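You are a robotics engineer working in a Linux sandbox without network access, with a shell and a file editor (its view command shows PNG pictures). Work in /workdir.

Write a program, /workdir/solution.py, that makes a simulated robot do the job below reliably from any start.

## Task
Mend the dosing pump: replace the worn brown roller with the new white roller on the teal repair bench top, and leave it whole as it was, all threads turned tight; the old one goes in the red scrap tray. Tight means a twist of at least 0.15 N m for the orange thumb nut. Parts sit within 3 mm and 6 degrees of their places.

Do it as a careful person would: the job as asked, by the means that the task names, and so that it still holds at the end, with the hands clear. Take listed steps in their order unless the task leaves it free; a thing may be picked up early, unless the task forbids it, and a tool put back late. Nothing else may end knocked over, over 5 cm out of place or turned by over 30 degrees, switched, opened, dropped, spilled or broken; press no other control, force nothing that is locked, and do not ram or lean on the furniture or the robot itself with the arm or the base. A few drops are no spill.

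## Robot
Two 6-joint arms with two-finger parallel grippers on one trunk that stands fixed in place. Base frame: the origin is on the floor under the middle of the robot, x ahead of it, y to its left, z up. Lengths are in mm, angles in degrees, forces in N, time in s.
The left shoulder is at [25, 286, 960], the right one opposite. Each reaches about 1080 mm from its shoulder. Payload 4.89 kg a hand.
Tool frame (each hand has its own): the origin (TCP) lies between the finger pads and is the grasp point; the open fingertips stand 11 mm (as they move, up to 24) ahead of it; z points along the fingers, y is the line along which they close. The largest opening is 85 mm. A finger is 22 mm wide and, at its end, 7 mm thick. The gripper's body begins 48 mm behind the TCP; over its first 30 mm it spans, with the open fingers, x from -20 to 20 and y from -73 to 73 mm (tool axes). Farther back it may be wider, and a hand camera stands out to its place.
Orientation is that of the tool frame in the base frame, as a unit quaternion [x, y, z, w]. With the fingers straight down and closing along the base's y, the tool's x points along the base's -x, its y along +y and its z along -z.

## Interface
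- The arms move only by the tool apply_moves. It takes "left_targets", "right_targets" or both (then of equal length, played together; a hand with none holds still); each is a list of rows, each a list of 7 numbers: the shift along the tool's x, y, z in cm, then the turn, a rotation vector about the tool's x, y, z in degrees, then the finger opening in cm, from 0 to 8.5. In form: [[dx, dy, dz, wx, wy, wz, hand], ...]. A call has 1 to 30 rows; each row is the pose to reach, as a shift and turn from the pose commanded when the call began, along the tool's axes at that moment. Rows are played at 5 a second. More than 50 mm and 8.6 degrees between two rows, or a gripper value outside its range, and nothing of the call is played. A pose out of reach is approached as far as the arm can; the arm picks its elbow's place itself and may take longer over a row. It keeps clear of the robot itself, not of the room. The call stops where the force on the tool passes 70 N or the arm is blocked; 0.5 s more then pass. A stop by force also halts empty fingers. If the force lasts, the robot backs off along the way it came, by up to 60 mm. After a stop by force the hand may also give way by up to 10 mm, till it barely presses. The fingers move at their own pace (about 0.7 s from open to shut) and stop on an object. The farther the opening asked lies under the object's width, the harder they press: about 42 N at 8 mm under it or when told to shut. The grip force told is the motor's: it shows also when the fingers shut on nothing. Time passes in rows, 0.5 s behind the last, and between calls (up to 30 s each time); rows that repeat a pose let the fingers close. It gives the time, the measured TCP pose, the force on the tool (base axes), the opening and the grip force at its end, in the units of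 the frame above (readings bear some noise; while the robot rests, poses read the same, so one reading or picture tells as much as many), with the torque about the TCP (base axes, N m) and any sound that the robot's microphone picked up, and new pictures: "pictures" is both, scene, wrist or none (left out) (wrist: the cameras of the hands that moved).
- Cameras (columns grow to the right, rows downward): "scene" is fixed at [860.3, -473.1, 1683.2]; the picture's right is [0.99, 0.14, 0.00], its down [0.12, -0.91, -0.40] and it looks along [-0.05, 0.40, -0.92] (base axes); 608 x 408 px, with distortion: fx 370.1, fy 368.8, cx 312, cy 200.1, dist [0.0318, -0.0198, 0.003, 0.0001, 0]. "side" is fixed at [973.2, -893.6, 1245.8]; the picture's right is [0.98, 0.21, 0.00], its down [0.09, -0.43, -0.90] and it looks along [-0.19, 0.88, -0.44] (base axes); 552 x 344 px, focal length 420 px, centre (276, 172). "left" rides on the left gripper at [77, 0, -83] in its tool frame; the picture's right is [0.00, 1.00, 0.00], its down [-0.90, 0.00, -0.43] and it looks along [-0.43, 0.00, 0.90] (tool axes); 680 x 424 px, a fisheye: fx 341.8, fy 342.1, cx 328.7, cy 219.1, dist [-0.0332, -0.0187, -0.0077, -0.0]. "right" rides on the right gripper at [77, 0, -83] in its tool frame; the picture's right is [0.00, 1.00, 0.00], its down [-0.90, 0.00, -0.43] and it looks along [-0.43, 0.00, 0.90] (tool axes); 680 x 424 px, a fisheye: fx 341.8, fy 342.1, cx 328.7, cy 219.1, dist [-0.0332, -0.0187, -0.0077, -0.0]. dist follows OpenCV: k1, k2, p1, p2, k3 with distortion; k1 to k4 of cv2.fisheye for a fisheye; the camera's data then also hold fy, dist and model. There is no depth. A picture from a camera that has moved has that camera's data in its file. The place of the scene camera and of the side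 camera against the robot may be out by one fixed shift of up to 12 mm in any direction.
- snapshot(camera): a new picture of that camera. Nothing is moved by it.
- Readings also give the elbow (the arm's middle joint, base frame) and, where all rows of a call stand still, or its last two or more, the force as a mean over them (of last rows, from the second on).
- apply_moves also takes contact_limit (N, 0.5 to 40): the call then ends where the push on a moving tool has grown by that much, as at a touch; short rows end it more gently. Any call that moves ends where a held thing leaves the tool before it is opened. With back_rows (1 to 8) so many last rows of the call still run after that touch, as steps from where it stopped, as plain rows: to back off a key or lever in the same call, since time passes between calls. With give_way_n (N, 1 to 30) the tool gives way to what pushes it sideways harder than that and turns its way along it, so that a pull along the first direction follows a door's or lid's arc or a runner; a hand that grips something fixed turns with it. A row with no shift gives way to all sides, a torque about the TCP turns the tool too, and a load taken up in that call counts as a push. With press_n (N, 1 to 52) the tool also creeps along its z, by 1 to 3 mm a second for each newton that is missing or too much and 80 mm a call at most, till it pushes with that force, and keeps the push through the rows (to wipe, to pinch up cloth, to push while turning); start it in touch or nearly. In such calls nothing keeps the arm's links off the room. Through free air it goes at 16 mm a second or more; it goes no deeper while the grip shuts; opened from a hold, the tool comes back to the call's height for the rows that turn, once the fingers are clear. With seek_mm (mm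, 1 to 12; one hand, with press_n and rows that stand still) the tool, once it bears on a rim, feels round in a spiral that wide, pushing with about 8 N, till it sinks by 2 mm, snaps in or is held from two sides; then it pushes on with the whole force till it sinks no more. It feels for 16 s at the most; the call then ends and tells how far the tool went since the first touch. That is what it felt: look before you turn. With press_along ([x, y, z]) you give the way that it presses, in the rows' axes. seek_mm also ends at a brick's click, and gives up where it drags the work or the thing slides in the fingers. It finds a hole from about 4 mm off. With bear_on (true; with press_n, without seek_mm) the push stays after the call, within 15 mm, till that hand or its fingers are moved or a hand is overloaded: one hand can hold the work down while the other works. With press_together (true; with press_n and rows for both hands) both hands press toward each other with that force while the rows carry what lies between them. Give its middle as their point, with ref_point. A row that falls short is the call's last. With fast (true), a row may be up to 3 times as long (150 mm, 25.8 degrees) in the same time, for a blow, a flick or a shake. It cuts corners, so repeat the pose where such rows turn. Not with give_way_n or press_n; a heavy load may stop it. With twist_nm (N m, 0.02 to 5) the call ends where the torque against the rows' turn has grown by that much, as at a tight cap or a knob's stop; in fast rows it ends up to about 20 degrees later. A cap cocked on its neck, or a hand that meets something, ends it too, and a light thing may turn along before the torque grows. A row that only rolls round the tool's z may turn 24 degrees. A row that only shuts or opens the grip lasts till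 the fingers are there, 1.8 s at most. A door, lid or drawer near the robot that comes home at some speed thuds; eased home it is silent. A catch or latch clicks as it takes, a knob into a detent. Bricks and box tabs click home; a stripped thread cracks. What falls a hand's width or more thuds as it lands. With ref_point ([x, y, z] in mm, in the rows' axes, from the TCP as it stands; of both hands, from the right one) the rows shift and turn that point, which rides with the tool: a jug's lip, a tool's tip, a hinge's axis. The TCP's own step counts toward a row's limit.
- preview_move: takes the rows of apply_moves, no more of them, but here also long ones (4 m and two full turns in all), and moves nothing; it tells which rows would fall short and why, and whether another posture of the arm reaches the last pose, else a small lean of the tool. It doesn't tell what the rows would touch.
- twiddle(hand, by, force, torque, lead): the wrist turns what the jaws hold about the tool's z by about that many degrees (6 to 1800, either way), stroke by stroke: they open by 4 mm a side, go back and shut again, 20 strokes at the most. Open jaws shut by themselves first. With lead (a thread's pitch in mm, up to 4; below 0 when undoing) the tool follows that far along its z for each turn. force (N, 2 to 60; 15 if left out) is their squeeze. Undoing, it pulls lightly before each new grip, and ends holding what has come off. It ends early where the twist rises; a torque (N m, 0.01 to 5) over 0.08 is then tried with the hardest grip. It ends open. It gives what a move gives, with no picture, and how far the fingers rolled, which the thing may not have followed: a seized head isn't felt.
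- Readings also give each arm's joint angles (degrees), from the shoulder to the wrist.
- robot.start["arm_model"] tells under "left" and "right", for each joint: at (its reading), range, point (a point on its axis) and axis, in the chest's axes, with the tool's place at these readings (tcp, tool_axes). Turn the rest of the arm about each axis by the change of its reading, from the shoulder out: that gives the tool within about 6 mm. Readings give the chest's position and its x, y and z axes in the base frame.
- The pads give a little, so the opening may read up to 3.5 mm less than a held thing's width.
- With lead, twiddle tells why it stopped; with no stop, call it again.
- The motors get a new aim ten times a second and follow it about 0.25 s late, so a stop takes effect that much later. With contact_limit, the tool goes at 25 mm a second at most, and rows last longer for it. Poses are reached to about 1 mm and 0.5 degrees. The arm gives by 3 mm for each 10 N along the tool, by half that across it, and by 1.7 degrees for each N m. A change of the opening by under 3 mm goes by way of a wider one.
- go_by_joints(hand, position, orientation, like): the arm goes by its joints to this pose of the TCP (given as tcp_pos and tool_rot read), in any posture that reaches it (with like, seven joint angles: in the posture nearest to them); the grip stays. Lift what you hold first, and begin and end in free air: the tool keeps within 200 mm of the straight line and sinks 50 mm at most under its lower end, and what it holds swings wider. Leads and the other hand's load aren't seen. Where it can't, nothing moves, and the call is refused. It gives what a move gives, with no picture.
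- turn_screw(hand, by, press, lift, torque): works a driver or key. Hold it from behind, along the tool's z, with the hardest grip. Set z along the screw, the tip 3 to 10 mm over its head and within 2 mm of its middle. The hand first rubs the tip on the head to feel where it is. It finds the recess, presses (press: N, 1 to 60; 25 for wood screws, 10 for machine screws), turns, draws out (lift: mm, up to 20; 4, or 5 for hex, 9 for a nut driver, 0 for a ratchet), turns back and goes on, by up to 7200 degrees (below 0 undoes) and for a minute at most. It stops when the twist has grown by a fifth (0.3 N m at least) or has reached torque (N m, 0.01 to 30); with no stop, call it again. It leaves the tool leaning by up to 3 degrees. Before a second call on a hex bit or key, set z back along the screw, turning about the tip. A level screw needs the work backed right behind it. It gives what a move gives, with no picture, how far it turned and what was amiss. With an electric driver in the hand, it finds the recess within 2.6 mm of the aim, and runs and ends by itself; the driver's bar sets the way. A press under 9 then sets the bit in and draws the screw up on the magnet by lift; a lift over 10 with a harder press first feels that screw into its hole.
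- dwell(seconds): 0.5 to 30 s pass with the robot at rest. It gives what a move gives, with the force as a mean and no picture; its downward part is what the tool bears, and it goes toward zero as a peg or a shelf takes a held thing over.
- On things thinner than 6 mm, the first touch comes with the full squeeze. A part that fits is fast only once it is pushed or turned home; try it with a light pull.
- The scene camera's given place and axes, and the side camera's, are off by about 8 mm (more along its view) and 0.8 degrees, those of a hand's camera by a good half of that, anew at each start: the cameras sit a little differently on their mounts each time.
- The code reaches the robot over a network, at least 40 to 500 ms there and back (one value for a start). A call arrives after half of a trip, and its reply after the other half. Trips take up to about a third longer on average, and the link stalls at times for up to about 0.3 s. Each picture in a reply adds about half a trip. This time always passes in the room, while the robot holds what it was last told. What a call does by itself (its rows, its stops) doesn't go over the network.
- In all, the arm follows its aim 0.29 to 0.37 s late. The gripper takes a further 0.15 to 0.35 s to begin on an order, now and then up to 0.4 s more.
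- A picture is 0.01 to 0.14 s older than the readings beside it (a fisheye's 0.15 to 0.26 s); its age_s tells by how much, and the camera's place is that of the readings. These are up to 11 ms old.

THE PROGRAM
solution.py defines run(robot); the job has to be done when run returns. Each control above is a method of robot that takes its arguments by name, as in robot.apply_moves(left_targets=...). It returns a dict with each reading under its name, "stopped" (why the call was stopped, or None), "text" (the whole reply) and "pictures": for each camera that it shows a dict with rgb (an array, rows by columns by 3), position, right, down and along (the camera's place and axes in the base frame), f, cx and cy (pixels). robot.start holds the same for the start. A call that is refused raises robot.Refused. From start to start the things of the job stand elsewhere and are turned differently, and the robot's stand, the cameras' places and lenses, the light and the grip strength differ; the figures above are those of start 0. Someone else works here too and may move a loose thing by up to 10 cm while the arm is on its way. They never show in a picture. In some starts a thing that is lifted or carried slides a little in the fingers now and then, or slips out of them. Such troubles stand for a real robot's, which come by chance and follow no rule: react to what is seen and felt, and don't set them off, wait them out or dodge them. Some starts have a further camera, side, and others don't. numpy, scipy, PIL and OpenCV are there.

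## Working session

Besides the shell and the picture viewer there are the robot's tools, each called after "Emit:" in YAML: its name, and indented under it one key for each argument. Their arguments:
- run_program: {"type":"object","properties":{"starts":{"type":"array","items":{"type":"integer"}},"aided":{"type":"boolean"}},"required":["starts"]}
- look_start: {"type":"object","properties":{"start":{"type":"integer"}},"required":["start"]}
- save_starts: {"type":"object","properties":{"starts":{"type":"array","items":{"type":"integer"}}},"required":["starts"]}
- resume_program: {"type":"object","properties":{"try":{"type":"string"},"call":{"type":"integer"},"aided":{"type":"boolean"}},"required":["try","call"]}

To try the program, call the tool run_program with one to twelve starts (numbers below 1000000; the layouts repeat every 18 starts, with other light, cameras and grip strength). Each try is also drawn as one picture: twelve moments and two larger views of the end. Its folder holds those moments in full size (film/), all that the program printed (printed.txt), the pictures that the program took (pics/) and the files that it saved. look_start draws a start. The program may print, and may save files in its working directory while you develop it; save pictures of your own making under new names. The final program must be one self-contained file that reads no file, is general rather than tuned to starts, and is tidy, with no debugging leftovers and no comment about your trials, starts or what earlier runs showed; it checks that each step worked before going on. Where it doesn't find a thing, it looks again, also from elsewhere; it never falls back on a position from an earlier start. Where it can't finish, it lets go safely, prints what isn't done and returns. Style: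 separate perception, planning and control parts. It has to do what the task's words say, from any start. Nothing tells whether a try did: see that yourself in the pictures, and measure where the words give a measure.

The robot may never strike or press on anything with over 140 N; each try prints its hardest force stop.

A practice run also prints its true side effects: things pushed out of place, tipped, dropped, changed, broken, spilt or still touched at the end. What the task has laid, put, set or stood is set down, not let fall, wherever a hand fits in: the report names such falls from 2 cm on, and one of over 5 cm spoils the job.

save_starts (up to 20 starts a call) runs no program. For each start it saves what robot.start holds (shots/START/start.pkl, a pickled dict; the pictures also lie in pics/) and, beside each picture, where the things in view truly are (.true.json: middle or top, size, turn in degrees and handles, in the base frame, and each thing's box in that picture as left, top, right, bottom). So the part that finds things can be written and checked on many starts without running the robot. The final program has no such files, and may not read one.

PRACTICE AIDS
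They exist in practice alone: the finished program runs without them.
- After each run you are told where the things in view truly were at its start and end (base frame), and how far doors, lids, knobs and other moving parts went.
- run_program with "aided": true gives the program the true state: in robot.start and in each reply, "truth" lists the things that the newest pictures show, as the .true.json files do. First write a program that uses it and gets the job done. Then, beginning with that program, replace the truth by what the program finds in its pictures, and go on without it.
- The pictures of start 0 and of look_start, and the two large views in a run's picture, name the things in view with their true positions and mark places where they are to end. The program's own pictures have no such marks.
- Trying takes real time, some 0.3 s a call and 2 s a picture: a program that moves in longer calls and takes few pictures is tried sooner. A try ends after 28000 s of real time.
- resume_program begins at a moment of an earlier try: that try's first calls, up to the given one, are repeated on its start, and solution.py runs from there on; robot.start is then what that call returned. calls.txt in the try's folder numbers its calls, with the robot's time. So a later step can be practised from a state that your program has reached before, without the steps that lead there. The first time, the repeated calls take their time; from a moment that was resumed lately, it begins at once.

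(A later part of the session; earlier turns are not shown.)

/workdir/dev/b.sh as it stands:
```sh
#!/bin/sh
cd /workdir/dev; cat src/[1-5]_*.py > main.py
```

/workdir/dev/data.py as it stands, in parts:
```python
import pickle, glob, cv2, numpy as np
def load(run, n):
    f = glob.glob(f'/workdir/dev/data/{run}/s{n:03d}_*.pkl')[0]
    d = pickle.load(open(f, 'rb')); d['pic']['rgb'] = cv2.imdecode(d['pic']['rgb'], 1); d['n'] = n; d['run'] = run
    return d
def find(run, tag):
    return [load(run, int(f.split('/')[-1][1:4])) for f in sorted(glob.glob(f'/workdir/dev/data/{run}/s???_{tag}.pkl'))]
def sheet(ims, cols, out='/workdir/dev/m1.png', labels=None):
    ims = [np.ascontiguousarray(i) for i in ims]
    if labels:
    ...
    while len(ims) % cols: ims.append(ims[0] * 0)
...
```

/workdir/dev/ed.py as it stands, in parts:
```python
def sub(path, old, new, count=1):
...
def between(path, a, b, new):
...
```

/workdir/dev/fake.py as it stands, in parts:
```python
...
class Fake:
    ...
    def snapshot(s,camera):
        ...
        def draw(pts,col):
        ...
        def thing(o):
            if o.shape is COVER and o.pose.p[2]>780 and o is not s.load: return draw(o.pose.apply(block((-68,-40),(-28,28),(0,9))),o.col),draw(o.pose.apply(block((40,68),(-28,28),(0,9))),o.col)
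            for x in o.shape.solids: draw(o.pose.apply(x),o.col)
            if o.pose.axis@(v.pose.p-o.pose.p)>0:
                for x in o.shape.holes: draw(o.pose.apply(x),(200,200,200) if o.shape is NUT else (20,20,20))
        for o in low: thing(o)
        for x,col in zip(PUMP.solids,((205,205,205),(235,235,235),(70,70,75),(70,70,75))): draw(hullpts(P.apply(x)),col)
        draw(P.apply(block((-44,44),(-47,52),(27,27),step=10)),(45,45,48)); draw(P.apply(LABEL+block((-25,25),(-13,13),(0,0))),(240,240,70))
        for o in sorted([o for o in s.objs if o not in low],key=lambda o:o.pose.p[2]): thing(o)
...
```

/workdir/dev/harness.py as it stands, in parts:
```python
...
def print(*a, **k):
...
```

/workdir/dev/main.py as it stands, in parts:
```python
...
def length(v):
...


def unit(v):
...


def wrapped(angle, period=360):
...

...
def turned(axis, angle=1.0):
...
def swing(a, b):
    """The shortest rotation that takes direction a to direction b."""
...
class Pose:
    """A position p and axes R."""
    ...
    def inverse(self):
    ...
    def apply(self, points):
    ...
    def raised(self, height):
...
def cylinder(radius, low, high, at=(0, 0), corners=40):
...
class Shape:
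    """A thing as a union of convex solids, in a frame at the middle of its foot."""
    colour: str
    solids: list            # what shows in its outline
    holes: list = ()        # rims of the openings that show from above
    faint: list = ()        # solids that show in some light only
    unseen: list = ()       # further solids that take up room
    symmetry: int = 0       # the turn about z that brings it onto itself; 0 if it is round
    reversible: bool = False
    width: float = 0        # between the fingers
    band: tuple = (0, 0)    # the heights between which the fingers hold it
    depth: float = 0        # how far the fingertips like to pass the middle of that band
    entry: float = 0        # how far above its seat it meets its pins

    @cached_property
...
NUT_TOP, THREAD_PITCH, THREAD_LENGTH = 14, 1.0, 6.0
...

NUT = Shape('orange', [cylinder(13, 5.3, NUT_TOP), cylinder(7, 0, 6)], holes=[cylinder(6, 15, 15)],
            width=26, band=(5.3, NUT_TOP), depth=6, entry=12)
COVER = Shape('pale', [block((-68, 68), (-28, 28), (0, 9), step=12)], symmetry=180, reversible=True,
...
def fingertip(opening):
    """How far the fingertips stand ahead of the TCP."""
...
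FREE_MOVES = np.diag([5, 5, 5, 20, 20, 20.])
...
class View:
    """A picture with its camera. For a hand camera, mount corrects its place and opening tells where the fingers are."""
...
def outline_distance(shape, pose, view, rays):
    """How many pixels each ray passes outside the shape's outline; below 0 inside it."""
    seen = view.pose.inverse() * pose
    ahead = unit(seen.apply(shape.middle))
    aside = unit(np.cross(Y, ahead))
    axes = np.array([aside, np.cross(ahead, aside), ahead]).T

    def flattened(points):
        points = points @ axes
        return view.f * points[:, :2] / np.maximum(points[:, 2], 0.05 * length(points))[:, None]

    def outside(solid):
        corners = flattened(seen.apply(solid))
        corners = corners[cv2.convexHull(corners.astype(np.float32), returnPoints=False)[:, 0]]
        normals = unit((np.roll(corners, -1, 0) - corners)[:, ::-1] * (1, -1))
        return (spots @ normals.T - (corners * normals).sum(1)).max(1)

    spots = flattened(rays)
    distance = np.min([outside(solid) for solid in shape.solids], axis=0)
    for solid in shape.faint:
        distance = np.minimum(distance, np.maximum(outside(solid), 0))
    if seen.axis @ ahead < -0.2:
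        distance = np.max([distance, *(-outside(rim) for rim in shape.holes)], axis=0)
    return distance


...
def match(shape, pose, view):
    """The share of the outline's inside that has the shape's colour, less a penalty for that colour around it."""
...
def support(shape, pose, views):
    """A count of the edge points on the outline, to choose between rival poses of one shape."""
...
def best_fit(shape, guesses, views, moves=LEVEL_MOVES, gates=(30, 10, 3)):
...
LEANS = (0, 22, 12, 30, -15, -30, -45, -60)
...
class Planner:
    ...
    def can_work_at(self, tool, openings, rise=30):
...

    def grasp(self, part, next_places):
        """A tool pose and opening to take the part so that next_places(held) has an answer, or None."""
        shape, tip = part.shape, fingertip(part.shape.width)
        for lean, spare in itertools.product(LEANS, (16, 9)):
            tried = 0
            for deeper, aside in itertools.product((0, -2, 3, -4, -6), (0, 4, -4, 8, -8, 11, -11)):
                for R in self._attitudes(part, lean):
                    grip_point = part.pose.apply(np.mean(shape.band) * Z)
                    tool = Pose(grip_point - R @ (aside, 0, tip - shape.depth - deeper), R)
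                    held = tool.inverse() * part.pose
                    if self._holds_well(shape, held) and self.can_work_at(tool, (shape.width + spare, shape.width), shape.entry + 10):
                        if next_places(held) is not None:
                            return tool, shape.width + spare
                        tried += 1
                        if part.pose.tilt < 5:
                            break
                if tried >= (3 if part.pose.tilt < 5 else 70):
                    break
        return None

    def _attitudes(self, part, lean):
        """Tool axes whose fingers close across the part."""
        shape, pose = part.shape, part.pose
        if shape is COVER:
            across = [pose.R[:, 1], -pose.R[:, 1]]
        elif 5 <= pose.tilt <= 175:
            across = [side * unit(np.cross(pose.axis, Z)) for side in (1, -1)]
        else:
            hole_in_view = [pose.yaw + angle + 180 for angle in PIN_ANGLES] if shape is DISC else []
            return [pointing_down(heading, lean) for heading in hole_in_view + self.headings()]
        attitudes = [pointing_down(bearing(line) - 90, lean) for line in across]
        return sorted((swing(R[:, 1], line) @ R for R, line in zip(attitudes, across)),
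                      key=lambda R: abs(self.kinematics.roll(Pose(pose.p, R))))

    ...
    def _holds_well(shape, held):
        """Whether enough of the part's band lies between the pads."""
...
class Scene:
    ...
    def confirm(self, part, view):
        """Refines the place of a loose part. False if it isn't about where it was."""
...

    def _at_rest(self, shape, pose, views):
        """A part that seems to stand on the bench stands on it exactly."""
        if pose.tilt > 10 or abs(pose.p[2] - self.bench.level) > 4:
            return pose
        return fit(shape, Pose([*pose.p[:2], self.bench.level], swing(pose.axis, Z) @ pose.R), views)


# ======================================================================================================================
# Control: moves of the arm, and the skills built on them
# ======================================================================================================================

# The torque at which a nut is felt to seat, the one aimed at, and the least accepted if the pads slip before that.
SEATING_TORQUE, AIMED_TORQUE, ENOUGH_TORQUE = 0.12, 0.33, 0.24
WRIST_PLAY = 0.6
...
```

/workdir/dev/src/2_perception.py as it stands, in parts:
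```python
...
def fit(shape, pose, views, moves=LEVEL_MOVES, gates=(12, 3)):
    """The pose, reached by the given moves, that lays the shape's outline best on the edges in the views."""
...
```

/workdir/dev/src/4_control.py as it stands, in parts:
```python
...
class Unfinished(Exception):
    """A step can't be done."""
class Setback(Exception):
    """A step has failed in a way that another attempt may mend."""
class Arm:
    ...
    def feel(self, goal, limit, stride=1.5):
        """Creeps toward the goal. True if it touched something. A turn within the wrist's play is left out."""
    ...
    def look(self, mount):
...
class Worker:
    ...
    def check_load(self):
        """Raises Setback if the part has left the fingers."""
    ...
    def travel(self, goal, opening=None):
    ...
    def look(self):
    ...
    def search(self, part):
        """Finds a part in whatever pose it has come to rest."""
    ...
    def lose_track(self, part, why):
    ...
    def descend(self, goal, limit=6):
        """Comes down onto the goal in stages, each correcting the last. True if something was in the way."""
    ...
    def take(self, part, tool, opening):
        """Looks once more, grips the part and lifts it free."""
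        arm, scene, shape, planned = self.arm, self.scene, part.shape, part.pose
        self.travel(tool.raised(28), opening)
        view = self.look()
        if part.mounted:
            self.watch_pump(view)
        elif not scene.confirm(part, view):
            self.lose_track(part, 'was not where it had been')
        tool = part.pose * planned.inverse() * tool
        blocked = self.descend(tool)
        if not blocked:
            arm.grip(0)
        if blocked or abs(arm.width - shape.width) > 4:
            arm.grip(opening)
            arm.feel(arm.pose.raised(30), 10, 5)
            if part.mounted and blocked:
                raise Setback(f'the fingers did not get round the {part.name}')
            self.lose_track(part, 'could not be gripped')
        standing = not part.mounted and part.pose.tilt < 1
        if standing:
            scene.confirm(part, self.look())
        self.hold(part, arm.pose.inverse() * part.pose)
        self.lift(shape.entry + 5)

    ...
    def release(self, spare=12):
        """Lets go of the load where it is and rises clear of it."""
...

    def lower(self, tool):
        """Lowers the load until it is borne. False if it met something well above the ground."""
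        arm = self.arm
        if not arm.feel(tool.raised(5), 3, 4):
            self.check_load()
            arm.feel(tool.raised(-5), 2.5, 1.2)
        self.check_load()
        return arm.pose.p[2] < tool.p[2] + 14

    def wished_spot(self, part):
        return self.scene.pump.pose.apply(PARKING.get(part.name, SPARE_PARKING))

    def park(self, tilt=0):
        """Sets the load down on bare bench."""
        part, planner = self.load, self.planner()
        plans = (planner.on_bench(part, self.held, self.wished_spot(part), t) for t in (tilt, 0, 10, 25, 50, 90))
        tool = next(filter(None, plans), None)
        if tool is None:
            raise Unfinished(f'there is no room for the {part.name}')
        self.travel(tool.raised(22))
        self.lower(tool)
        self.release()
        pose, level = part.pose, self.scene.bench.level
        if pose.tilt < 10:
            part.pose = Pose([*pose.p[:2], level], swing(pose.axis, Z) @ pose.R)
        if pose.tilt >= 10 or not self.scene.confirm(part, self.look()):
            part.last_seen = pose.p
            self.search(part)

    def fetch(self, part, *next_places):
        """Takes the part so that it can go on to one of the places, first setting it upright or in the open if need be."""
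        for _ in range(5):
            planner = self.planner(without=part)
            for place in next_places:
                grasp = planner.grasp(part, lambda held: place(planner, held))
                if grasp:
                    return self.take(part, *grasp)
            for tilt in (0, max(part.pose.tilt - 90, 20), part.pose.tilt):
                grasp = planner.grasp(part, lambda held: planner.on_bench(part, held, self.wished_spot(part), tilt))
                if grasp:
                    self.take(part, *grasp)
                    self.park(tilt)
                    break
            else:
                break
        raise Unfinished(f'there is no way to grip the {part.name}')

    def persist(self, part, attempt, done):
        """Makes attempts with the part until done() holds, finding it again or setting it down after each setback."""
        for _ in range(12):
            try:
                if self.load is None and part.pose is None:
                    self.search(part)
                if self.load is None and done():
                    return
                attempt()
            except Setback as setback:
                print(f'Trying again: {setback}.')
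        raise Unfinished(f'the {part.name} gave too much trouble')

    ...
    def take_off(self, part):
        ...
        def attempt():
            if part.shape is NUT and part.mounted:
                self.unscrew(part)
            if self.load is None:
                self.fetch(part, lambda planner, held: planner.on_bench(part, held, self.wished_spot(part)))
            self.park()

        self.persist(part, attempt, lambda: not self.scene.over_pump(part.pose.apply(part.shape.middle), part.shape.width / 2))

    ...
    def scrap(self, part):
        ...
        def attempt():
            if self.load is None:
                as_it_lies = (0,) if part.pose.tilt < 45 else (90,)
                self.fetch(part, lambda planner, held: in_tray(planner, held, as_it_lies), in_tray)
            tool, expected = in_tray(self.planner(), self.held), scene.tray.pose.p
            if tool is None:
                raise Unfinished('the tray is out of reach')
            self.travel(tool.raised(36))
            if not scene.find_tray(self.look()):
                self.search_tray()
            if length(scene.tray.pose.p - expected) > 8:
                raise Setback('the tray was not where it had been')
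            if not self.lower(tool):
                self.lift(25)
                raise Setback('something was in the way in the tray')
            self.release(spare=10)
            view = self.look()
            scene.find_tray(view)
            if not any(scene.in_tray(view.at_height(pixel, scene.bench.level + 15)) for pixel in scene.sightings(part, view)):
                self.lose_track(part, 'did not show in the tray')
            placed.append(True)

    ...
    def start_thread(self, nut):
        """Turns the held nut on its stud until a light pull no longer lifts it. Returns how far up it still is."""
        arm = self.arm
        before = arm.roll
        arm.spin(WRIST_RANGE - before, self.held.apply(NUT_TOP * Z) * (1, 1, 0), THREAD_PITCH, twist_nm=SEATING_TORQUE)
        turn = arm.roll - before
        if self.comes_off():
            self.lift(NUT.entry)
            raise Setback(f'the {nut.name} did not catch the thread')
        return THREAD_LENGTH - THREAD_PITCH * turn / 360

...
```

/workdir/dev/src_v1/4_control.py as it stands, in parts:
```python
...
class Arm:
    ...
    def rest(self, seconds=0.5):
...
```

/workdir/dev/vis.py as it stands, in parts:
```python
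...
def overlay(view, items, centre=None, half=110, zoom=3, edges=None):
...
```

```bash
cd /workdir/dev; ls ../runs | tail -20; cat summ.py; python summ.py ../runs/011_* 2>&1 | cut -c1-220 | head -80
```

```text
008_start13
008_start2
008_start3
008_start5
008_start6
008_start7
008_start8
008_start9
009_start0
009_start15
009_start4
009_start8
010_start19
010_start20
010_start21
010_start9
011_start22
011_start23
011_start24
011_start25
import sys,re,numpy as np
for d in sys.argv[1:]:
    L=open(d+'/log.txt').read().split('\n'); print('==',d)
    held=[re.search(r'HELD (.*?) err (\[.*?\]) yaw (\S+) tilt (\S+?)[; ]',l) for l in L]
    big=[f'{m[1]} {m[2]} y{m[3]} t{m[4]}' for m in held if m and (np.linalg.norm(eval(m[2])[:2])>1.3 or abs(eval(m[2])[2])>2 or abs(float(m[3]))>2 or abs(eval(m[4].replace('/','-')))>2)]
    print(' held off:',big)
    print(' seeks',sum('seek_mm' in l for l in L),'insert',[round(float(l.split()[2]),1) for l in L if '< insert' in l],'slid',sum('< has_slid True' in l for l in L))
    print(' tight',[[re.search(r'T \[.*?, .*?, (.*?)\]',k)[1] for k in L[max(i-4,0):i] if '(3, [0.0, 0.0, 0.0, 0.0, 0.0, 6.0' in k] for i,l in enumerate(L) if '< pull_tight' in l])
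    F=[np.hypot(*eval(re.search(r'F (\[.*?\])',l)[1])[:2]) for l in L if re.search(r'\(1[45], .*, 0\.0\]\)',l) and '0.09' in l]
    print(' stroke F',np.round(np.percentile(F,[50,90,100]),1) if F else '', 'min match',sorted(float(l.split()[-1]) for l in L if 'match' in l)[:5])
    for i,l in enumerate(L):
        if 'Trying' in l or 'Not done' in l or 'REFUSED' in l or 'left the' in l or 'sound' in l.lower() or 'Traceback' in l: print('  ',l[:60],'...',l[-110:] if len(l)>60 else '')
== ../runs/011_start22
 held off: ['left thumb nut [-1.3, 0.3, -1.0] y0.0 t0.0/1']
 seeks 0 insert [0.0, -0.0, 0.6, 0.5, 0.4] slid 0
 tight [['0.16', '0.21', '0.25', '0.41'], ['0.35']]
 stroke F [1.2 3.3 4.7] min match [0.78, 0.88, 0.89, 0.91, 0.92]
   ## 70 t=186.9 Trying again: the left thumb nut slipped out o ... ## 70 t=186.9 Trying again: the left thumb nut slipped out of the fingers.
   ## 150 t=395.6 Trying again: the cover slipped out of the fi ... ## 150 t=395.6 Trying again: the cover slipped out of the fingers.
   ## 202 t=517.2 Trying again: the worn roller slipped out of  ... ## 202 t=517.2 Trying again: the worn roller slipped out of the fingers.
   ## 239 t=606.8 Trying again: the white roller slipped out of ... ## 239 t=606.8 Trying again: the white roller slipped out of the fingers.
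   ## 306 t=739.1 Trying again: the cover slipped out of the fi ... ## 306 t=739.1 Trying again: the cover slipped out of the fingers.
   ## 345 t=824.8 Trying again: the left thumb nut slipped out  ... ## 345 t=824.8 Trying again: the left thumb nut slipped out of the fingers.
== ../runs/011_start23
 held off: ['left thumb nut [-3.3, -0.9, -1.0] y0.0 t0.0/179', 'left thumb nut [-1.2, -0.8, -3.5] y0.0 t1.5/179', 'left thumb nut [-2.6, -1.4, -1.0] y-0.0 t0.0/180', 'left thumb nut [-0.8, -0.6, -3.2] y-0.0 t1.4/180', 'l
 seeks 1 insert [-0.1, 0.0, 0.0] slid 11
 tight []
 stroke F [1.6 3.6 4.7] min match [0.8, 0.81, 0.81, 0.83, 0.83]
   ## 145 t=308.6 Trying again: the rotor disc slipped out of t ... ## 145 t=308.6 Trying again: the rotor disc slipped out of the fingers.
   ## 247 t=479.0 Trying again: the cover slipped out of the fi ... ## 247 t=479.0 Trying again: the cover slipped out of the fingers.
   ## 293 t=556.3 Trying again: the left thumb nut slipped out  ... ## 293 t=556.3 Trying again: the left thumb nut slipped out of the fingers.
   ## 352 t=674.0 Trying again: the left thumb nut did not sit  ... ## 352 t=674.0 Trying again: the left thumb nut did not sit well in the fingers.
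   ## 371 t=698.5 Trying again: the left thumb nut did not sit  ... ## 371 t=698.5 Trying again: the left thumb nut did not sit well in the fingers.
   ## 390 t=724.1 Trying again: the left thumb nut did not sit  ... ## 390 t=724.1 Trying again: the left thumb nut did not sit well in the fingers.
   ## 409 t=748.5 Trying again: the left thumb nut did not sit  ... ## 409 t=748.5 Trying again: the left thumb nut did not sit well in the fingers.
   ## 428 t=772.7 Trying again: the left thumb nut did not sit  ... ## 428 t=772.7 Trying again: the left thumb nut did not sit well in the fingers.
   ## 447 t=796.5 Trying again: the left thumb nut did not sit  ... ## 447 t=796.5 Trying again: the left thumb nut did not sit well in the fingers.
   ## 466 t=820.6 Trying again: the left thumb nut did not sit  ... ## 466 t=820.6 Trying again: the left thumb nut did not sit well in the fingers.
   ## 485 t=843.5 Trying again: the left thumb nut did not sit  ... ## 485 t=843.5 Trying again: the left thumb nut did not sit well in the fingers.
   ## 504 t=868.7 Trying again: the left thumb nut did not sit  ... ## 504 t=868.7 Trying again: the left thumb nut did not sit well in the fingers.
   ## 523 t=893.0 Trying again: the left thumb nut did not sit  ... ## 523 t=893.0 Trying again: the left thumb nut did not sit well in the fingers.
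   ## 542 t=916.9 Trying again: the left thumb nut did not sit  ... ## 542 t=916.9 Trying again: the left thumb nut did not sit well in the fingers.
   ## 542 t=916.9 Not done: "fit the left thumb nut" and the st ... 9 Not done: "fit the left thumb nut" and the steps after it, because the left thumb nut gave too much trouble.
== ../runs/011_start24
 held off: ['worn roller [-0.2, -0.1, 8.1] y-0.0 t0.5/1', 'rotor disc [-1.3, -1.0, -0.4] y0.3 t0.0/0', 'rotor disc [-1.4, -1.0, -0.1] y0.3 t0.0/0']
 seeks 1 insert [0.3, -0.2, 0.5, 0.7, 0.2] slid 0
 tight [['0.23', '0.23', '0.32', '0.42'], ['0.27', '0.37']]
 stroke F [3.5 4.9 6.5] min match [0.0, 0.79, 0.82, 0.88, 0.9]
   ## 71 t=163.3 Trying again: the left thumb nut slipped out o ... ## 71 t=163.3 Trying again: the left thumb nut slipped out of the fingers.
   ## 152 t=340.4 Trying again: the rotor disc slipped out of t ... ## 152 t=340.4 Trying again: the rotor disc slipped out of the fingers.
   ## 236 t=488.3 Trying again: the rotor disc slipped out of t ... ## 236 t=488.3 Trying again: the rotor disc slipped out of the fingers.
   ## 291 t=586.3 Trying again: the left thumb nut was not wher ... ## 291 t=586.3 Trying again: the left thumb nut was not where it had been.
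== ../runs/011_start25
 held off: ['white roller [-0.7, -0.9, 0.4] y-0.0 t0.1/179', 'left thumb nut [-0.6, -0.4, -4.5] y-0.0 t1.6/180', 'left thumb nut [0.5, 0.0, -3.9] y0.0 t0.5/178', 'left thumb nut [0.0, 0.4, -3.9] y0.0 t0.9/178', 'left thu
 seeks 1 insert [-0.4, -0.3, -2.5, 1.1] slid 7
 tight []
 stroke F [0.9 3.2 5.3] min match [0.15, 0.22, 0.28, 0.62, 0.66]
   ## 127 t=286.4 Trying again: the cover slipped out of the fi ... ## 127 t=286.4 Trying again: the cover slipped out of the fingers.
   ## 177 t=382.1 Trying again: the worn roller slipped out of  ... ## 177 t=382.1 Trying again: the worn roller slipped out of the fingers.
   ## 216 t=455.3 Trying again: the white roller slipped out of ... ## 216 t=455.3 Trying again: the white roller slipped out of the fingers.
   ## 279 t=586.3 Trying again: the rotor disc slipped out of t ... ## 279 t=586.3 Trying again: the rotor disc slipped out of the fingers.
   ## 327 t=664.0 Trying again: the cover slipped out of the fi ... ## 327 t=664.0 Trying again: the cover slipped out of the fingers.
   ## 345 t=695.2 Trying again: the left thumb nut slipped out  ... ## 345 t=695.2 Trying again: the left thumb nut slipped out of the fingers.
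   ## 392 t=784.4 Trying again: the left thumb nut did not catc ... ## 392 t=784.4 Trying again: the left thumb nut did not catch the thread.
   ## 404 t=810.9 Trying again: the left thumb nut did not catc ... ## 404 t=810.9 Trying again: the left thumb nut did not catch the thread.
   ## 421 t=848.6 Trying again: the left thumb nut did not go o ... ## 421 t=848.6 Trying again: the left thumb nut did not go onto its seat.
   ## 443 t=885.5 Trying again: the left thumb nut did not sit  ... ## 443 t=885.5 Trying again: the left thumb nut did not sit well in the fingers.
   ## 465 t=922.1 Trying again: the left thumb nut did not sit  ... ## 465 t=922.1 Trying again: the left thumb nut did not sit well in the fingers.
   ## 487 t=959.9 Trying again: the left thumb nut did not sit  ... ## 487 t=959.9 Trying again: the left thumb nut did not sit well in the fingers.
   ## 509 t=997.1 Trying again: the left thumb nut did not sit  ... ## 509 t=997.1 Trying again: the left thumb nut did not sit well in the fingers.
   ## 531 t=1035.1 Trying again: the left thumb nut did not sit ... ## 531 t=1035.1 Trying again: the left thumb nut did not sit well in the fingers.
   ## 553 t=1073.0 Trying again: the left thumb nut did not sit ... ## 553 t=1073.0 Trying again: the left thumb nut did not sit well in the fingers.
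   ## 575 t=1110.4 Trying again: the left thumb nut did not sit ... ## 575 t=1110.4 Trying again: the left thumb nut did not sit well in the fingers.
   588 t=1127.6 apply (25, [-6.82, -3.33, -8.12, 0.23, 0.66, -1 ... ] STOP stopped in row 9 (right hand): the held thing left the tool; the commanded pose is now the measured one
   ## 588 t=1127.6 Trying again: the left thumb nut slipped out ... ## 588 t=1127.6 Trying again: the left thumb nut slipped out of the fingers.
   ## 588 t=1127.6 Not done: "fit the left thumb nut" and the s ... 6 Not done: "fit the left thumb nut" and the steps after it, because the left thumb nut gave too much trouble.
```

```bash
cd /workdir/dev; for r in 22 23 24 25; do echo == $r; grep -B8 '< recognise' ../runs/011_start$r/log.txt | grep -E 'snapshot|< recognise|> search' | awk '{printf "%s ", $0} /recognise/{print ""}' | cut -c1-170; done
cat > w1.py <<'E'
from main import *
from data import *
from vis import overlay
def V(r): return View(r['pic'], r['mount'], r['w'])
ims=[];lab=[]
for run,n in (('r11_23',296),('r11_23',299),('r11_23',302),('r11_25',348),('r11_25',351),('r11_25',369),('r11_25',372),('r11_25',382)):
    r=load(run,n); v=V(r)
    x=min([t for t in r['truth'] if t['name']=='orange thumb nut'],key=lambda t:length(np.array(t['centre'])[:2]-r['p'][:2])+ (0 if t['tilt']>100 else 500))
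    pose=Pose(np.array(x['centre'])+7.5*Z,turned(Y,180)); print(run,n,x['centre'],x['tilt'],x['size'])
    S=Shape('orange',NUT.solids,holes=[cylinder(3,0,0)])
    ims.append(overlay(v,[(S,pose)],half=50,zoom=4,edges='orange')); lab.append(f'{run} {n}')
sheet(ims,4,labels=lab)
E
python w1.py
```

```text
== 22
31 snapshot right 34 snapshot right   < recognise ([673.2, -107.2, 739.5], [0.0, 0.0, 1.0]) cpu 1.2 
73 snapshot right 76 snapshot right   < recognise ([810.5, -217.1, 819.5], [-0.01, -0.01, 1.0]) cpu 2.9 
206 snapshot right 209 snapshot right   < recognise ([836.4, -270.3, 771.9], [0.0, -0.0, 1.0]) cpu 1.2 
242 snapshot right 245 snapshot right   < recognise ([673.0, -106.2, 739.5], [0.0, 0.0, 1.0]) cpu 1.4 
309 snapshot right 312 snapshot right   < recognise ([758.3, -362.7, 739.5], [-0.0, -0.0, 1.0]) cpu 1.3 
348 snapshot right 351 snapshot right   < recognise ([740.9, -203.1, 739.5], [-0.0, -0.0, 1.0]) cpu 3.6 
== 23
30 snapshot right 33 snapshot right   < recognise ([679.6, 10.7, 739.5], [0.0, 0.0, 1.0]) cpu 1.2 
148 snapshot right 151 snapshot right   < recognise ([886.5, -151.8, 797.1], [0.0, -0.0, 1.0]) cpu 7.1 
250 snapshot right 253 snapshot right   < recognise ([793.7, -244.9, 739.5], [-0.0, -0.0, 1.0]) cpu 1.2 
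296 snapshot right 299 snapshot right   < recognise ([778.9, -132.5, 753.7], [-0.01, -0.01, -1.0]) cpu 3.7 
315 snapshot right 318 snapshot right   < recognise ([772.3, -95.0, 734.5], [-0.03, 0.04, 1.0]) cpu 3.3 
== 24
31 snapshot right 34 snapshot right   < recognise ([780.2, -89.1, 739.6], [0.0, 0.0, 1.0]) cpu 1.3 
74 snapshot right 77 snapshot right   < recognise ([795.1, -113.6, 739.6], [0.0, -0.0, 1.0]) cpu 3.2 
80 snapshot right 83 snapshot right   < recognise ([794.5, -113.6, 739.6], [0.0, 0.0, 1.0]) cpu 2.5 
155 snapshot right 158 snapshot right   < recognise ([885.9, -150.8, 797.3], [-0.01, -0.0, 1.0]) cpu 5.1 
239 snapshot right 242 snapshot right   < recognise ([714.3, -160.5, 739.6], [0.0, 0.0, 1.0]) cpu 4.5 
294 snapshot right 297 snapshot right   < recognise ([722.9, -105.9, 739.6], [0.0, -0.0, 1.0]) cpu 3.2 
300 snapshot right 303 snapshot right   < recognise ([722.6, -105.8, 739.6], [-0.0, 0.0, 1.0]) cpu 3.5 
== 25
31 snapshot right 34 snapshot right   < recognise ([800.7, -67.5, 740.1], [0.0, 0.0, 1.0]) cpu 1.4 
181 snapshot right 184 snapshot right   < recognise ([872.6, -164.6, 772.9], [-0.0, 0.0, 1.0]) cpu 1.1 
219 snapshot right 222 snapshot right   < recognise None cpu 0.8 
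226 snapshot right 229 snapshot right   < recognise None cpu 0.1 
232 snapshot right 235 snapshot right   < recognise ([703.2, 91.6, 748.3], [-0.52, 0.86, 0.02]) cpu 0.9 
238 snapshot right 241 snapshot right   < recognise ([702.7, 91.3, 749.8], [-0.51, 0.86, 0.01]) cpu 1.4 
282 snapshot right 285 snapshot right   < recognise ([719.6, -161.0, 740.1], [0.0, -0.0, 1.0]) cpu 5.4 
348 snapshot right 351 snapshot right   < recognise ([734.7, -50.3, 737.7], [-0.48, -0.43, 0.76]) cpu 3.8 
369 snapshot right 372 snapshot right   < recognise ([773.7, -87.1, 736.0], [-0.01, -0.03, 1.0]) cpu 3.3 
r11_23 296 [779.0, -132.0, 747.0] 180 [26.0, 25.0, 15.0]
r11_23 299 [779.0, -132.0, 747.0] 180 [26.0, 25.0, 15.0]
r11_23 302 [779.0, -132.0, 747.0] 180 [26.0, 25.0, 15.0]
r11_25 348 [730.0, -54.0, 747.0] 180 [26.0, 25.0, 15.0]
r11_25 351 [730.0, -54.0, 747.0] 180 [26.0, 25.0, 15.0]
r11_25 369 [774.0, -87.0, 747.0] 180 [26.0, 25.0, 15.0]
r11_25 372 [774.0, -87.0, 747.0] 180 [26.0, 25.0, 15.0]
r11_25 382 [774.0, -87.0, 765.0] 180 [26.0, 25.0, 15.0]
```

View /workdir/dev/m1.png

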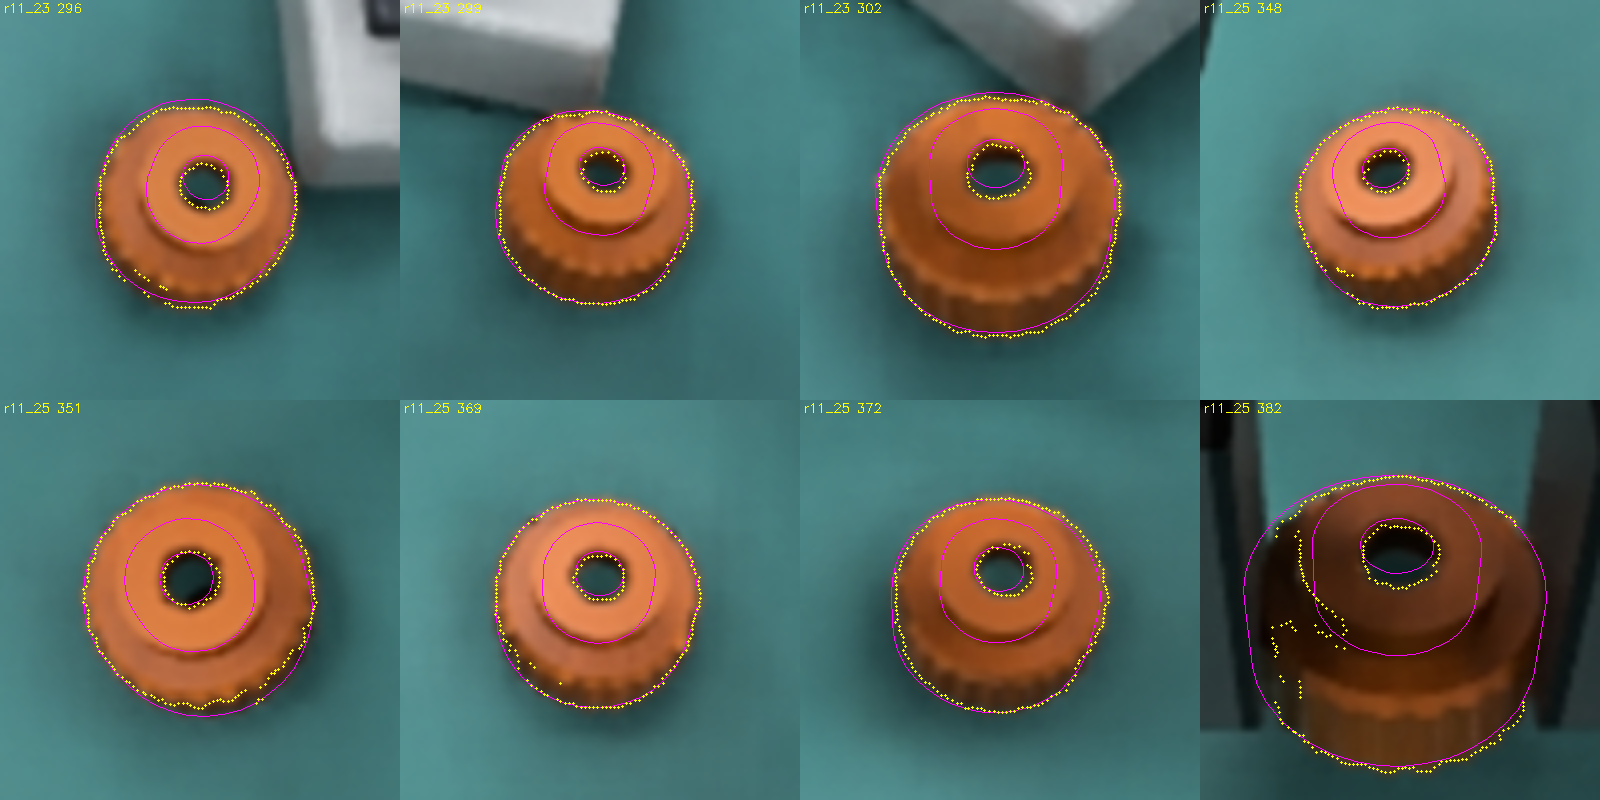

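```bash
cd /workdir/dev; cat ed.py; cat > e1.py <<'E'
from ed import *
sub(S,"""    holes: list = ()        # rims of the openings that show from above
""","""    holes: list = ()        # rims of the openings that show from above
    holes_below: list = ()  # and of those that show from below
""")
sub(S,"""NUT = Shape('orange', [cylinder(13, 5.3, NUT_TOP), cylinder(7, 0, 6)], holes=[cylinder(6, 15, 15)],
            width=26,""","""NUT = Shape('orange', [cylinder(13, 5.3, NUT_TOP), cylinder(8, 0, 6)],
            holes=[cylinder(6, 15, 15)], holes_below=[cylinder(3.2, 0, 0)],
            width=26,""")
sub(P,"""    if seen.axis @ ahead < -0.2:
        distance = np.max([distance, *(-outside(rim) for rim in shape.holes)], axis=0)
    return distance
""","""    facing = seen.axis @ ahead
    holes = shape.holes if facing < -0.2 else shape.holes_below if facing > 0.2 else ()
    return np.max([distance, *(-outside(rim) for rim in holes)], axis=0)
""")
E
python e1.py; ./b.sh
cat > w2.py <<'E'
from main import *
from data import *
import time
def V(r): return View(r['pic'], r['mount'], r['w'])
def pairs():
    import re
    for d in sorted(glob.glob('../runs/01[01]_start*')):
        L=open(d+'/log.txt').read().split('\n'); snaps=[]; name=None
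        for l in L:
            if 'snapshot right' in l: snaps.append(int(l.split()[0]))
            if '> search' in l: name=l.split('search ')[1].strip()
            if '< recognise' in l and 'None' not in l: yield d,name,snaps[-2:],eval(l.split('recognise ')[1].split(' cpu')[0])
def ld(d,n):
    r=pickle.load(open(f'{d}/s{n:03d}_right.pkl','rb')); r['pic']['rgb']=cv2.imdecode(r['pic']['rgb'],1); return r
if __name__=='__main__':
  for d,name,ns,old in pairs():
    if 'nut' not in name: continue
    rs=[ld(d,n) for n in ns]; vs=[V(r) for r in rs]
    x=min([t for t in rs[-1]['truth'] if t['name']=='orange thumb nut'],key=lambda t:length(np.array(t['centre'])-old[0]))
    mid=np.array(x['centre'])+[1,-1,1]
    out=[]
    for tilt in (0,45,90,180):
        Rs=[turned(Z,s)@turned(Y,tilt) for s in (range(0,360,45) if tilt%180 else [0])]
        p=best_fit(NUT,[Pose(mid-R@NUT.middle,R) for R in Rs],vs,FREE_MOVES)
        out.append(f'{tilt}->{p.tilt:.0f} s{support(NUT,p,vs):.0f} m{np.mean([match(NUT,p,v) for v in vs]):.2f} dz{p.apply(NUT.middle)[2]-x["centre"][2]:.1f}')
    print(d[-11:],ns,'true',x['tilt'],x['centre'][2],'|',' | '.join(out))
E
python w2.py
```

```text
def sub(path, old, new, count=1):
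    s=open(path).read()
    assert s.count(old)>=1, (path, old[:60])
    assert count!=1 or s.count(old)==1, (path, old[:60], s.count(old))
    open(path,'w').write(s.replace(old,new))
def between(path, a, b, new):
    s=open(path).read(); i=s.index(a); j=s.index(b,i) if b else len(s)
    open(path,'w').write(s[:i]+new+s[j:])
S,P,L,C,J=[f'/workdir/dev/src/{n}.py' for n in ('1_shapes','2_perception','3_planning','4_control','5_job')]
010_start19 [75, 78] true 90 827.0 | 0->20 s65 m0.39 dz4.8 | 45->39 s164 m0.72 dz-3.5 | 90->87 s322 m1.00 dz-0.9 | 180->133 s189 m0.86 dz1.4
010_start21 [298, 301] true 0 747.0 | 0->2 s359 m1.00 dz-1.0 | 45->2 s359 m1.00 dz-1.0 | 90->1 s358 m1.00 dz-1.0 | 180->176 s250 m0.87 dz4.2
010_start21 [304, 307] true 0 747.0 | 0->0 s387 m1.00 dz-1.4 | 45->0 s386 m1.00 dz-1.4 | 90->1 s386 m1.00 dz-1.4 | 180->178 s285 m0.87 dz4.1
011_start22 [73, 76] true 0 828.0 | 0->1 s464 m1.00 dz-1.5 | 45->1 s464 m1.00 dz-1.5 | 90->49 s276 m0.88 dz-1.0 | 180->180 s354 m0.87 dz3.8
011_start22 [348, 351] true 0 747.0 | 0->1 s323 m1.00 dz-1.1 | 45->1 s323 m1.00 dz-1.1 | 90->1 s322 m1.00 dz-1.1 | 180->177 s232 m0.87 dz4.0
011_start23 [296, 299] true 180 747.0 | 0->11 s222 m0.97 dz-5.6 | 45->5 s235 m0.97 dz-5.6 | 90->177 s275 m1.00 dz-0.4 | 180->177 s276 m1.00 dz-0.4
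011_start23 [315, 318] true 180 747.0 | 0->3 s250 m0.97 dz-5.4 | 45->1 s249 m0.97 dz-5.4 | 90->177 s291 m1.00 dz-0.3 | 180->177 s291 m1.00 dz-0.2
011_start24 [74, 77] true 0 747.0 | 0->1 s299 m1.00 dz-1.5 | 45->1 s299 m1.00 dz-1.5 | 90->2 s294 m1.00 dz-1.5 | 180->173 s201 m0.89 dz4.2
011_start24 [80, 83] true 0 747.0 | 0->1 s357 m0.99 dz-0.6 | 45->1 s357 m0.99 dz-0.6 | 90->46 s228 m0.88 dz0.2 | 180->176 s258 m0.88 dz4.7
011_start24 [294, 297] true 0 747.0 | 0->2 s405 m1.00 dz-1.2 | 45->2 s405 m1.00 dz-1.2 | 90->110 s127 m0.68 dz4.7 | 180->177 s286 m0.89 dz4.3
011_start24 [300, 303] true 0 747.0 | 0->0 s404 m1.00 dz-1.2 | 45->0 s404 m1.00 dz-1.2 | 90->32 s245 m0.95 dz-0.9 | 180->179 s298 m0.89 dz4.2
011_start25 [348, 351] true 180 747.0 | 0->22 s193 m0.97 dz-3.9 | 45->37 s222 m0.97 dz-4.0 | 90->178 s277 m1.00 dz0.7 | 180->178 s277 m1.00 dz0.7
011_start25 [369, 372] true 180 747.0 | 0->1 s247 m0.97 dz-4.0 | 45->3 s247 m0.97 dz-4.0 | 90->177 s293 m1.00 dz1.1 | 180->177 s293 m1.00 dz1.1
```

```bash
cd /workdir/dev; cat > e2.py <<'E'
from ed import *
between(L,"    def _at_rest(self, shape, pose, views):",None,'''    def _at_rest(self, shape, pose, views):
        """A part that seems to stand or lie flat does so exactly, and one that seems to be on the bench is on it."""
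        on_bench = abs(pose.apply(shape.points)[:, 2].min() - self.bench.level) < 4
        excess = wrapped(pose.tilt, 90)
        if abs(excess) > (10 if on_bench else 4):
            return pose
        R = turned(unit(np.cross(pose.axis, Z)), excess) @ pose.R
        pose = Pose(pose.apply(shape.middle) - R @ shape.middle, R)
        if on_bench:
            pose = pose.raised(self.bench.level - pose.apply(shape.points)[:, 2].min())
        return fit(shape, pose, views)

''')
between(L,"    def grasp(self, part, next_places):","    def _attitudes(self, part, lean):",'''    def grasp(self, part, next_places):
        """A tool pose and opening to take the part so that next_places(held) has an answer, or None."""
        for lean, spare in itertools.product(LEANS, (16, 9)):
            for tool in itertools.islice(self._grips(part, lean, spare), 3 if part.pose.tilt < 5 else 80):
                if next_places(tool.inverse() * part.pose) is not None:
                    return tool, part.shape.width + spare
        return None

    def _grips(self, part, lean, spare):
        """Tool poses at that lean which hold the part well and have room, the most central grips first."""
        shape, pose = part.shape, part.pose
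        attitudes, band_middle = self._attitudes(part, lean), pose.apply(np.mean(shape.band) * Z)
        for deeper, aside in itertools.product((0, -2, 3, -3.5, -5, -6), (0, 4, -4, 7, -7, 9, -9, 11, -11)):
            for R in attitudes:
                tool = Pose(band_middle - R @ (aside, 0, fingertip(shape.width) - shape.depth - deeper), R)
                if (self._holds_well(shape, tool.inverse() * pose)
                        and self.can_work_at(tool, (shape.width + spare, shape.width), shape.entry + 10)):
                    yield tool
                    if not 5 <= pose.tilt <= 175:
                        break

''')
between(C,"    def lower(self, tool):","    def wished_spot",'''    def lower(self, tool):
        """Lowers the load until it is borne. Returns how far above the planned pose that was."""
        arm = self.arm
        if not arm.feel(tool.raised(5), 3, 4):
            self.check_load()
            arm.feel(tool.raised(-10), 2.5, 1.2)
        self.check_load()
        return arm.pose.p[2] - tool.p[2]

''')
between(C,"    def park(self, tilt=0):","    def persist(",'''    def park(self, tilt=0):
        """Sets the load down on bare bench, and sees where it has come to rest."""
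        part, planner = self.load, self.planner()
        plans = (planner.on_bench(part, self.held, self.wished_spot(part), t) for t in (tilt, 0, 10, 25, 50, 90))
        tool = next(filter(None, plans), None)
        if tool is None:
            raise Unfinished(f'there is no room for the {part.name}')
        self.travel(tool.raised(22))
        height = self.lower(tool)
        self.release()
        pose = part.pose
        if pose.tilt < 10 and abs(height) < 3:
            part.pose = Pose([*pose.p[:2], self.scene.bench.level], swing(pose.axis, Z) @ pose.R)
            if self.scene.confirm(part, self.look()):
                return
        part.last_seen = pose.p
        self.search(part)

    def start_afresh(self, why):
        """Sets the load down, to be looked at and gripped anew."""
        part = self.load
        self.park()
        self.lose_track(part, why)

    def fetch(self, part, *next_places):
        """Takes the part so that it can go on to one of the places, first turning it over or moving it into the open."""
        for _ in range(5):
            planner = self.planner(without=part)
            for place in next_places:
                grasp = planner.grasp(part, lambda held: place(planner, held))
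                if grasp:
                    return self.take(part, *grasp)
            for tilt in [tilt for tilt in (0, 20, 90, 100) if 15 < part.pose.tilt - tilt < 97] + [part.pose.tilt]:
                grasp = planner.grasp(part, lambda held: planner.on_bench(part, held, self.wished_spot(part), tilt))
                if grasp:
                    self.take(part, *grasp)
                    self.park(tilt)
                    break
            else:
                break
        raise Unfinished(f'there is no way to grip the {part.name}')

''')
sub(C,"            if not self.lower(tool):\n","            if self.lower(tool) > 14:\n")
sub(C,"""                self.park()
                raise Setback(f'the {part.name} did not sit well in the fingers')
""","""                self.start_afresh('did not sit well in the fingers')
""")
sub(C,"""            self.park()
            raise Setback(f'the {part.name} did not go onto its seat')
""","""            self.start_afresh('did not go onto its seat')
""")
sub(C,"""            raise Setback(f'the {nut.name} did not catch the thread')
""","""            self.start_afresh('did not catch the thread')
""")
sub(C,"""        blocked = self.descend(tool)
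        if not blocked:""","""        blocked = self.descend(tool) and arm.pose.p[2] > tool.p[2] + 2.5
        if not blocked:""")
sub('fake.py',"""                for x in o.shape.holes: draw(o.pose.apply(x),(200,200,200) if o.shape is NUT else (20,20,20))
""","""                for x in o.shape.holes: draw(o.pose.apply(x),(200,200,200) if o.shape is NUT else (20,20,20))
            else:
                for x in o.shape.holes_below: draw(o.pose.apply(x),(20,40,40))
""")
E
python e2.py; ./b.sh; (time python fake.py 0 "[(1,100,180)]") 2>&1 | tail -30 > f0.log & (python fake.py 8 "[(12,40,180)]" 2>&1 | tail -30 > f8.log); wait; cat f0.log f8.log
```

```text
Next: find the pump, the tray and the new roller.
Next: take off the left thumb nut.
   ** dropped nut [-120.  -44.   14.] 180
Trying again: the left thumb nut slipped out of the fingers.
Next: take off the right thumb nut.
Next: take off the cover.
Next: take off the rotor disc.
Next: put the worn roller in the scrap tray.
Next: fit the white roller.
Next: fit the rotor disc.
Next: fit the cover.
Next: fit the left thumb nut.
Next: fit the right thumb nut.
The pump is mended.
== 0 (True, [1, 1, 1, 1, 1, 1]) {} sim 648 calls 399 pics 56 seeks 0 cpu 108

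real	1m48.911s
user	1m42.293s
sys	0m1.356s
Next: find the pump, the tray and the new roller.
Next: take off the left thumb nut.
Next: take off the right thumb nut.
Next: take off the cover.
Next: take off the rotor disc.
Next: put the worn roller in the scrap tray.
Next: fit the white roller.
Next: fit the rotor disc.
Next: fit the cover.
Next: fit the left thumb nut.
Next: fit the right thumb nut.
The pump is mended.
== 8 (True, [1, 1, 1, 1, 1, 1]) {} sim 569 calls 350 pics 47 seeks 0 cpu 71
```

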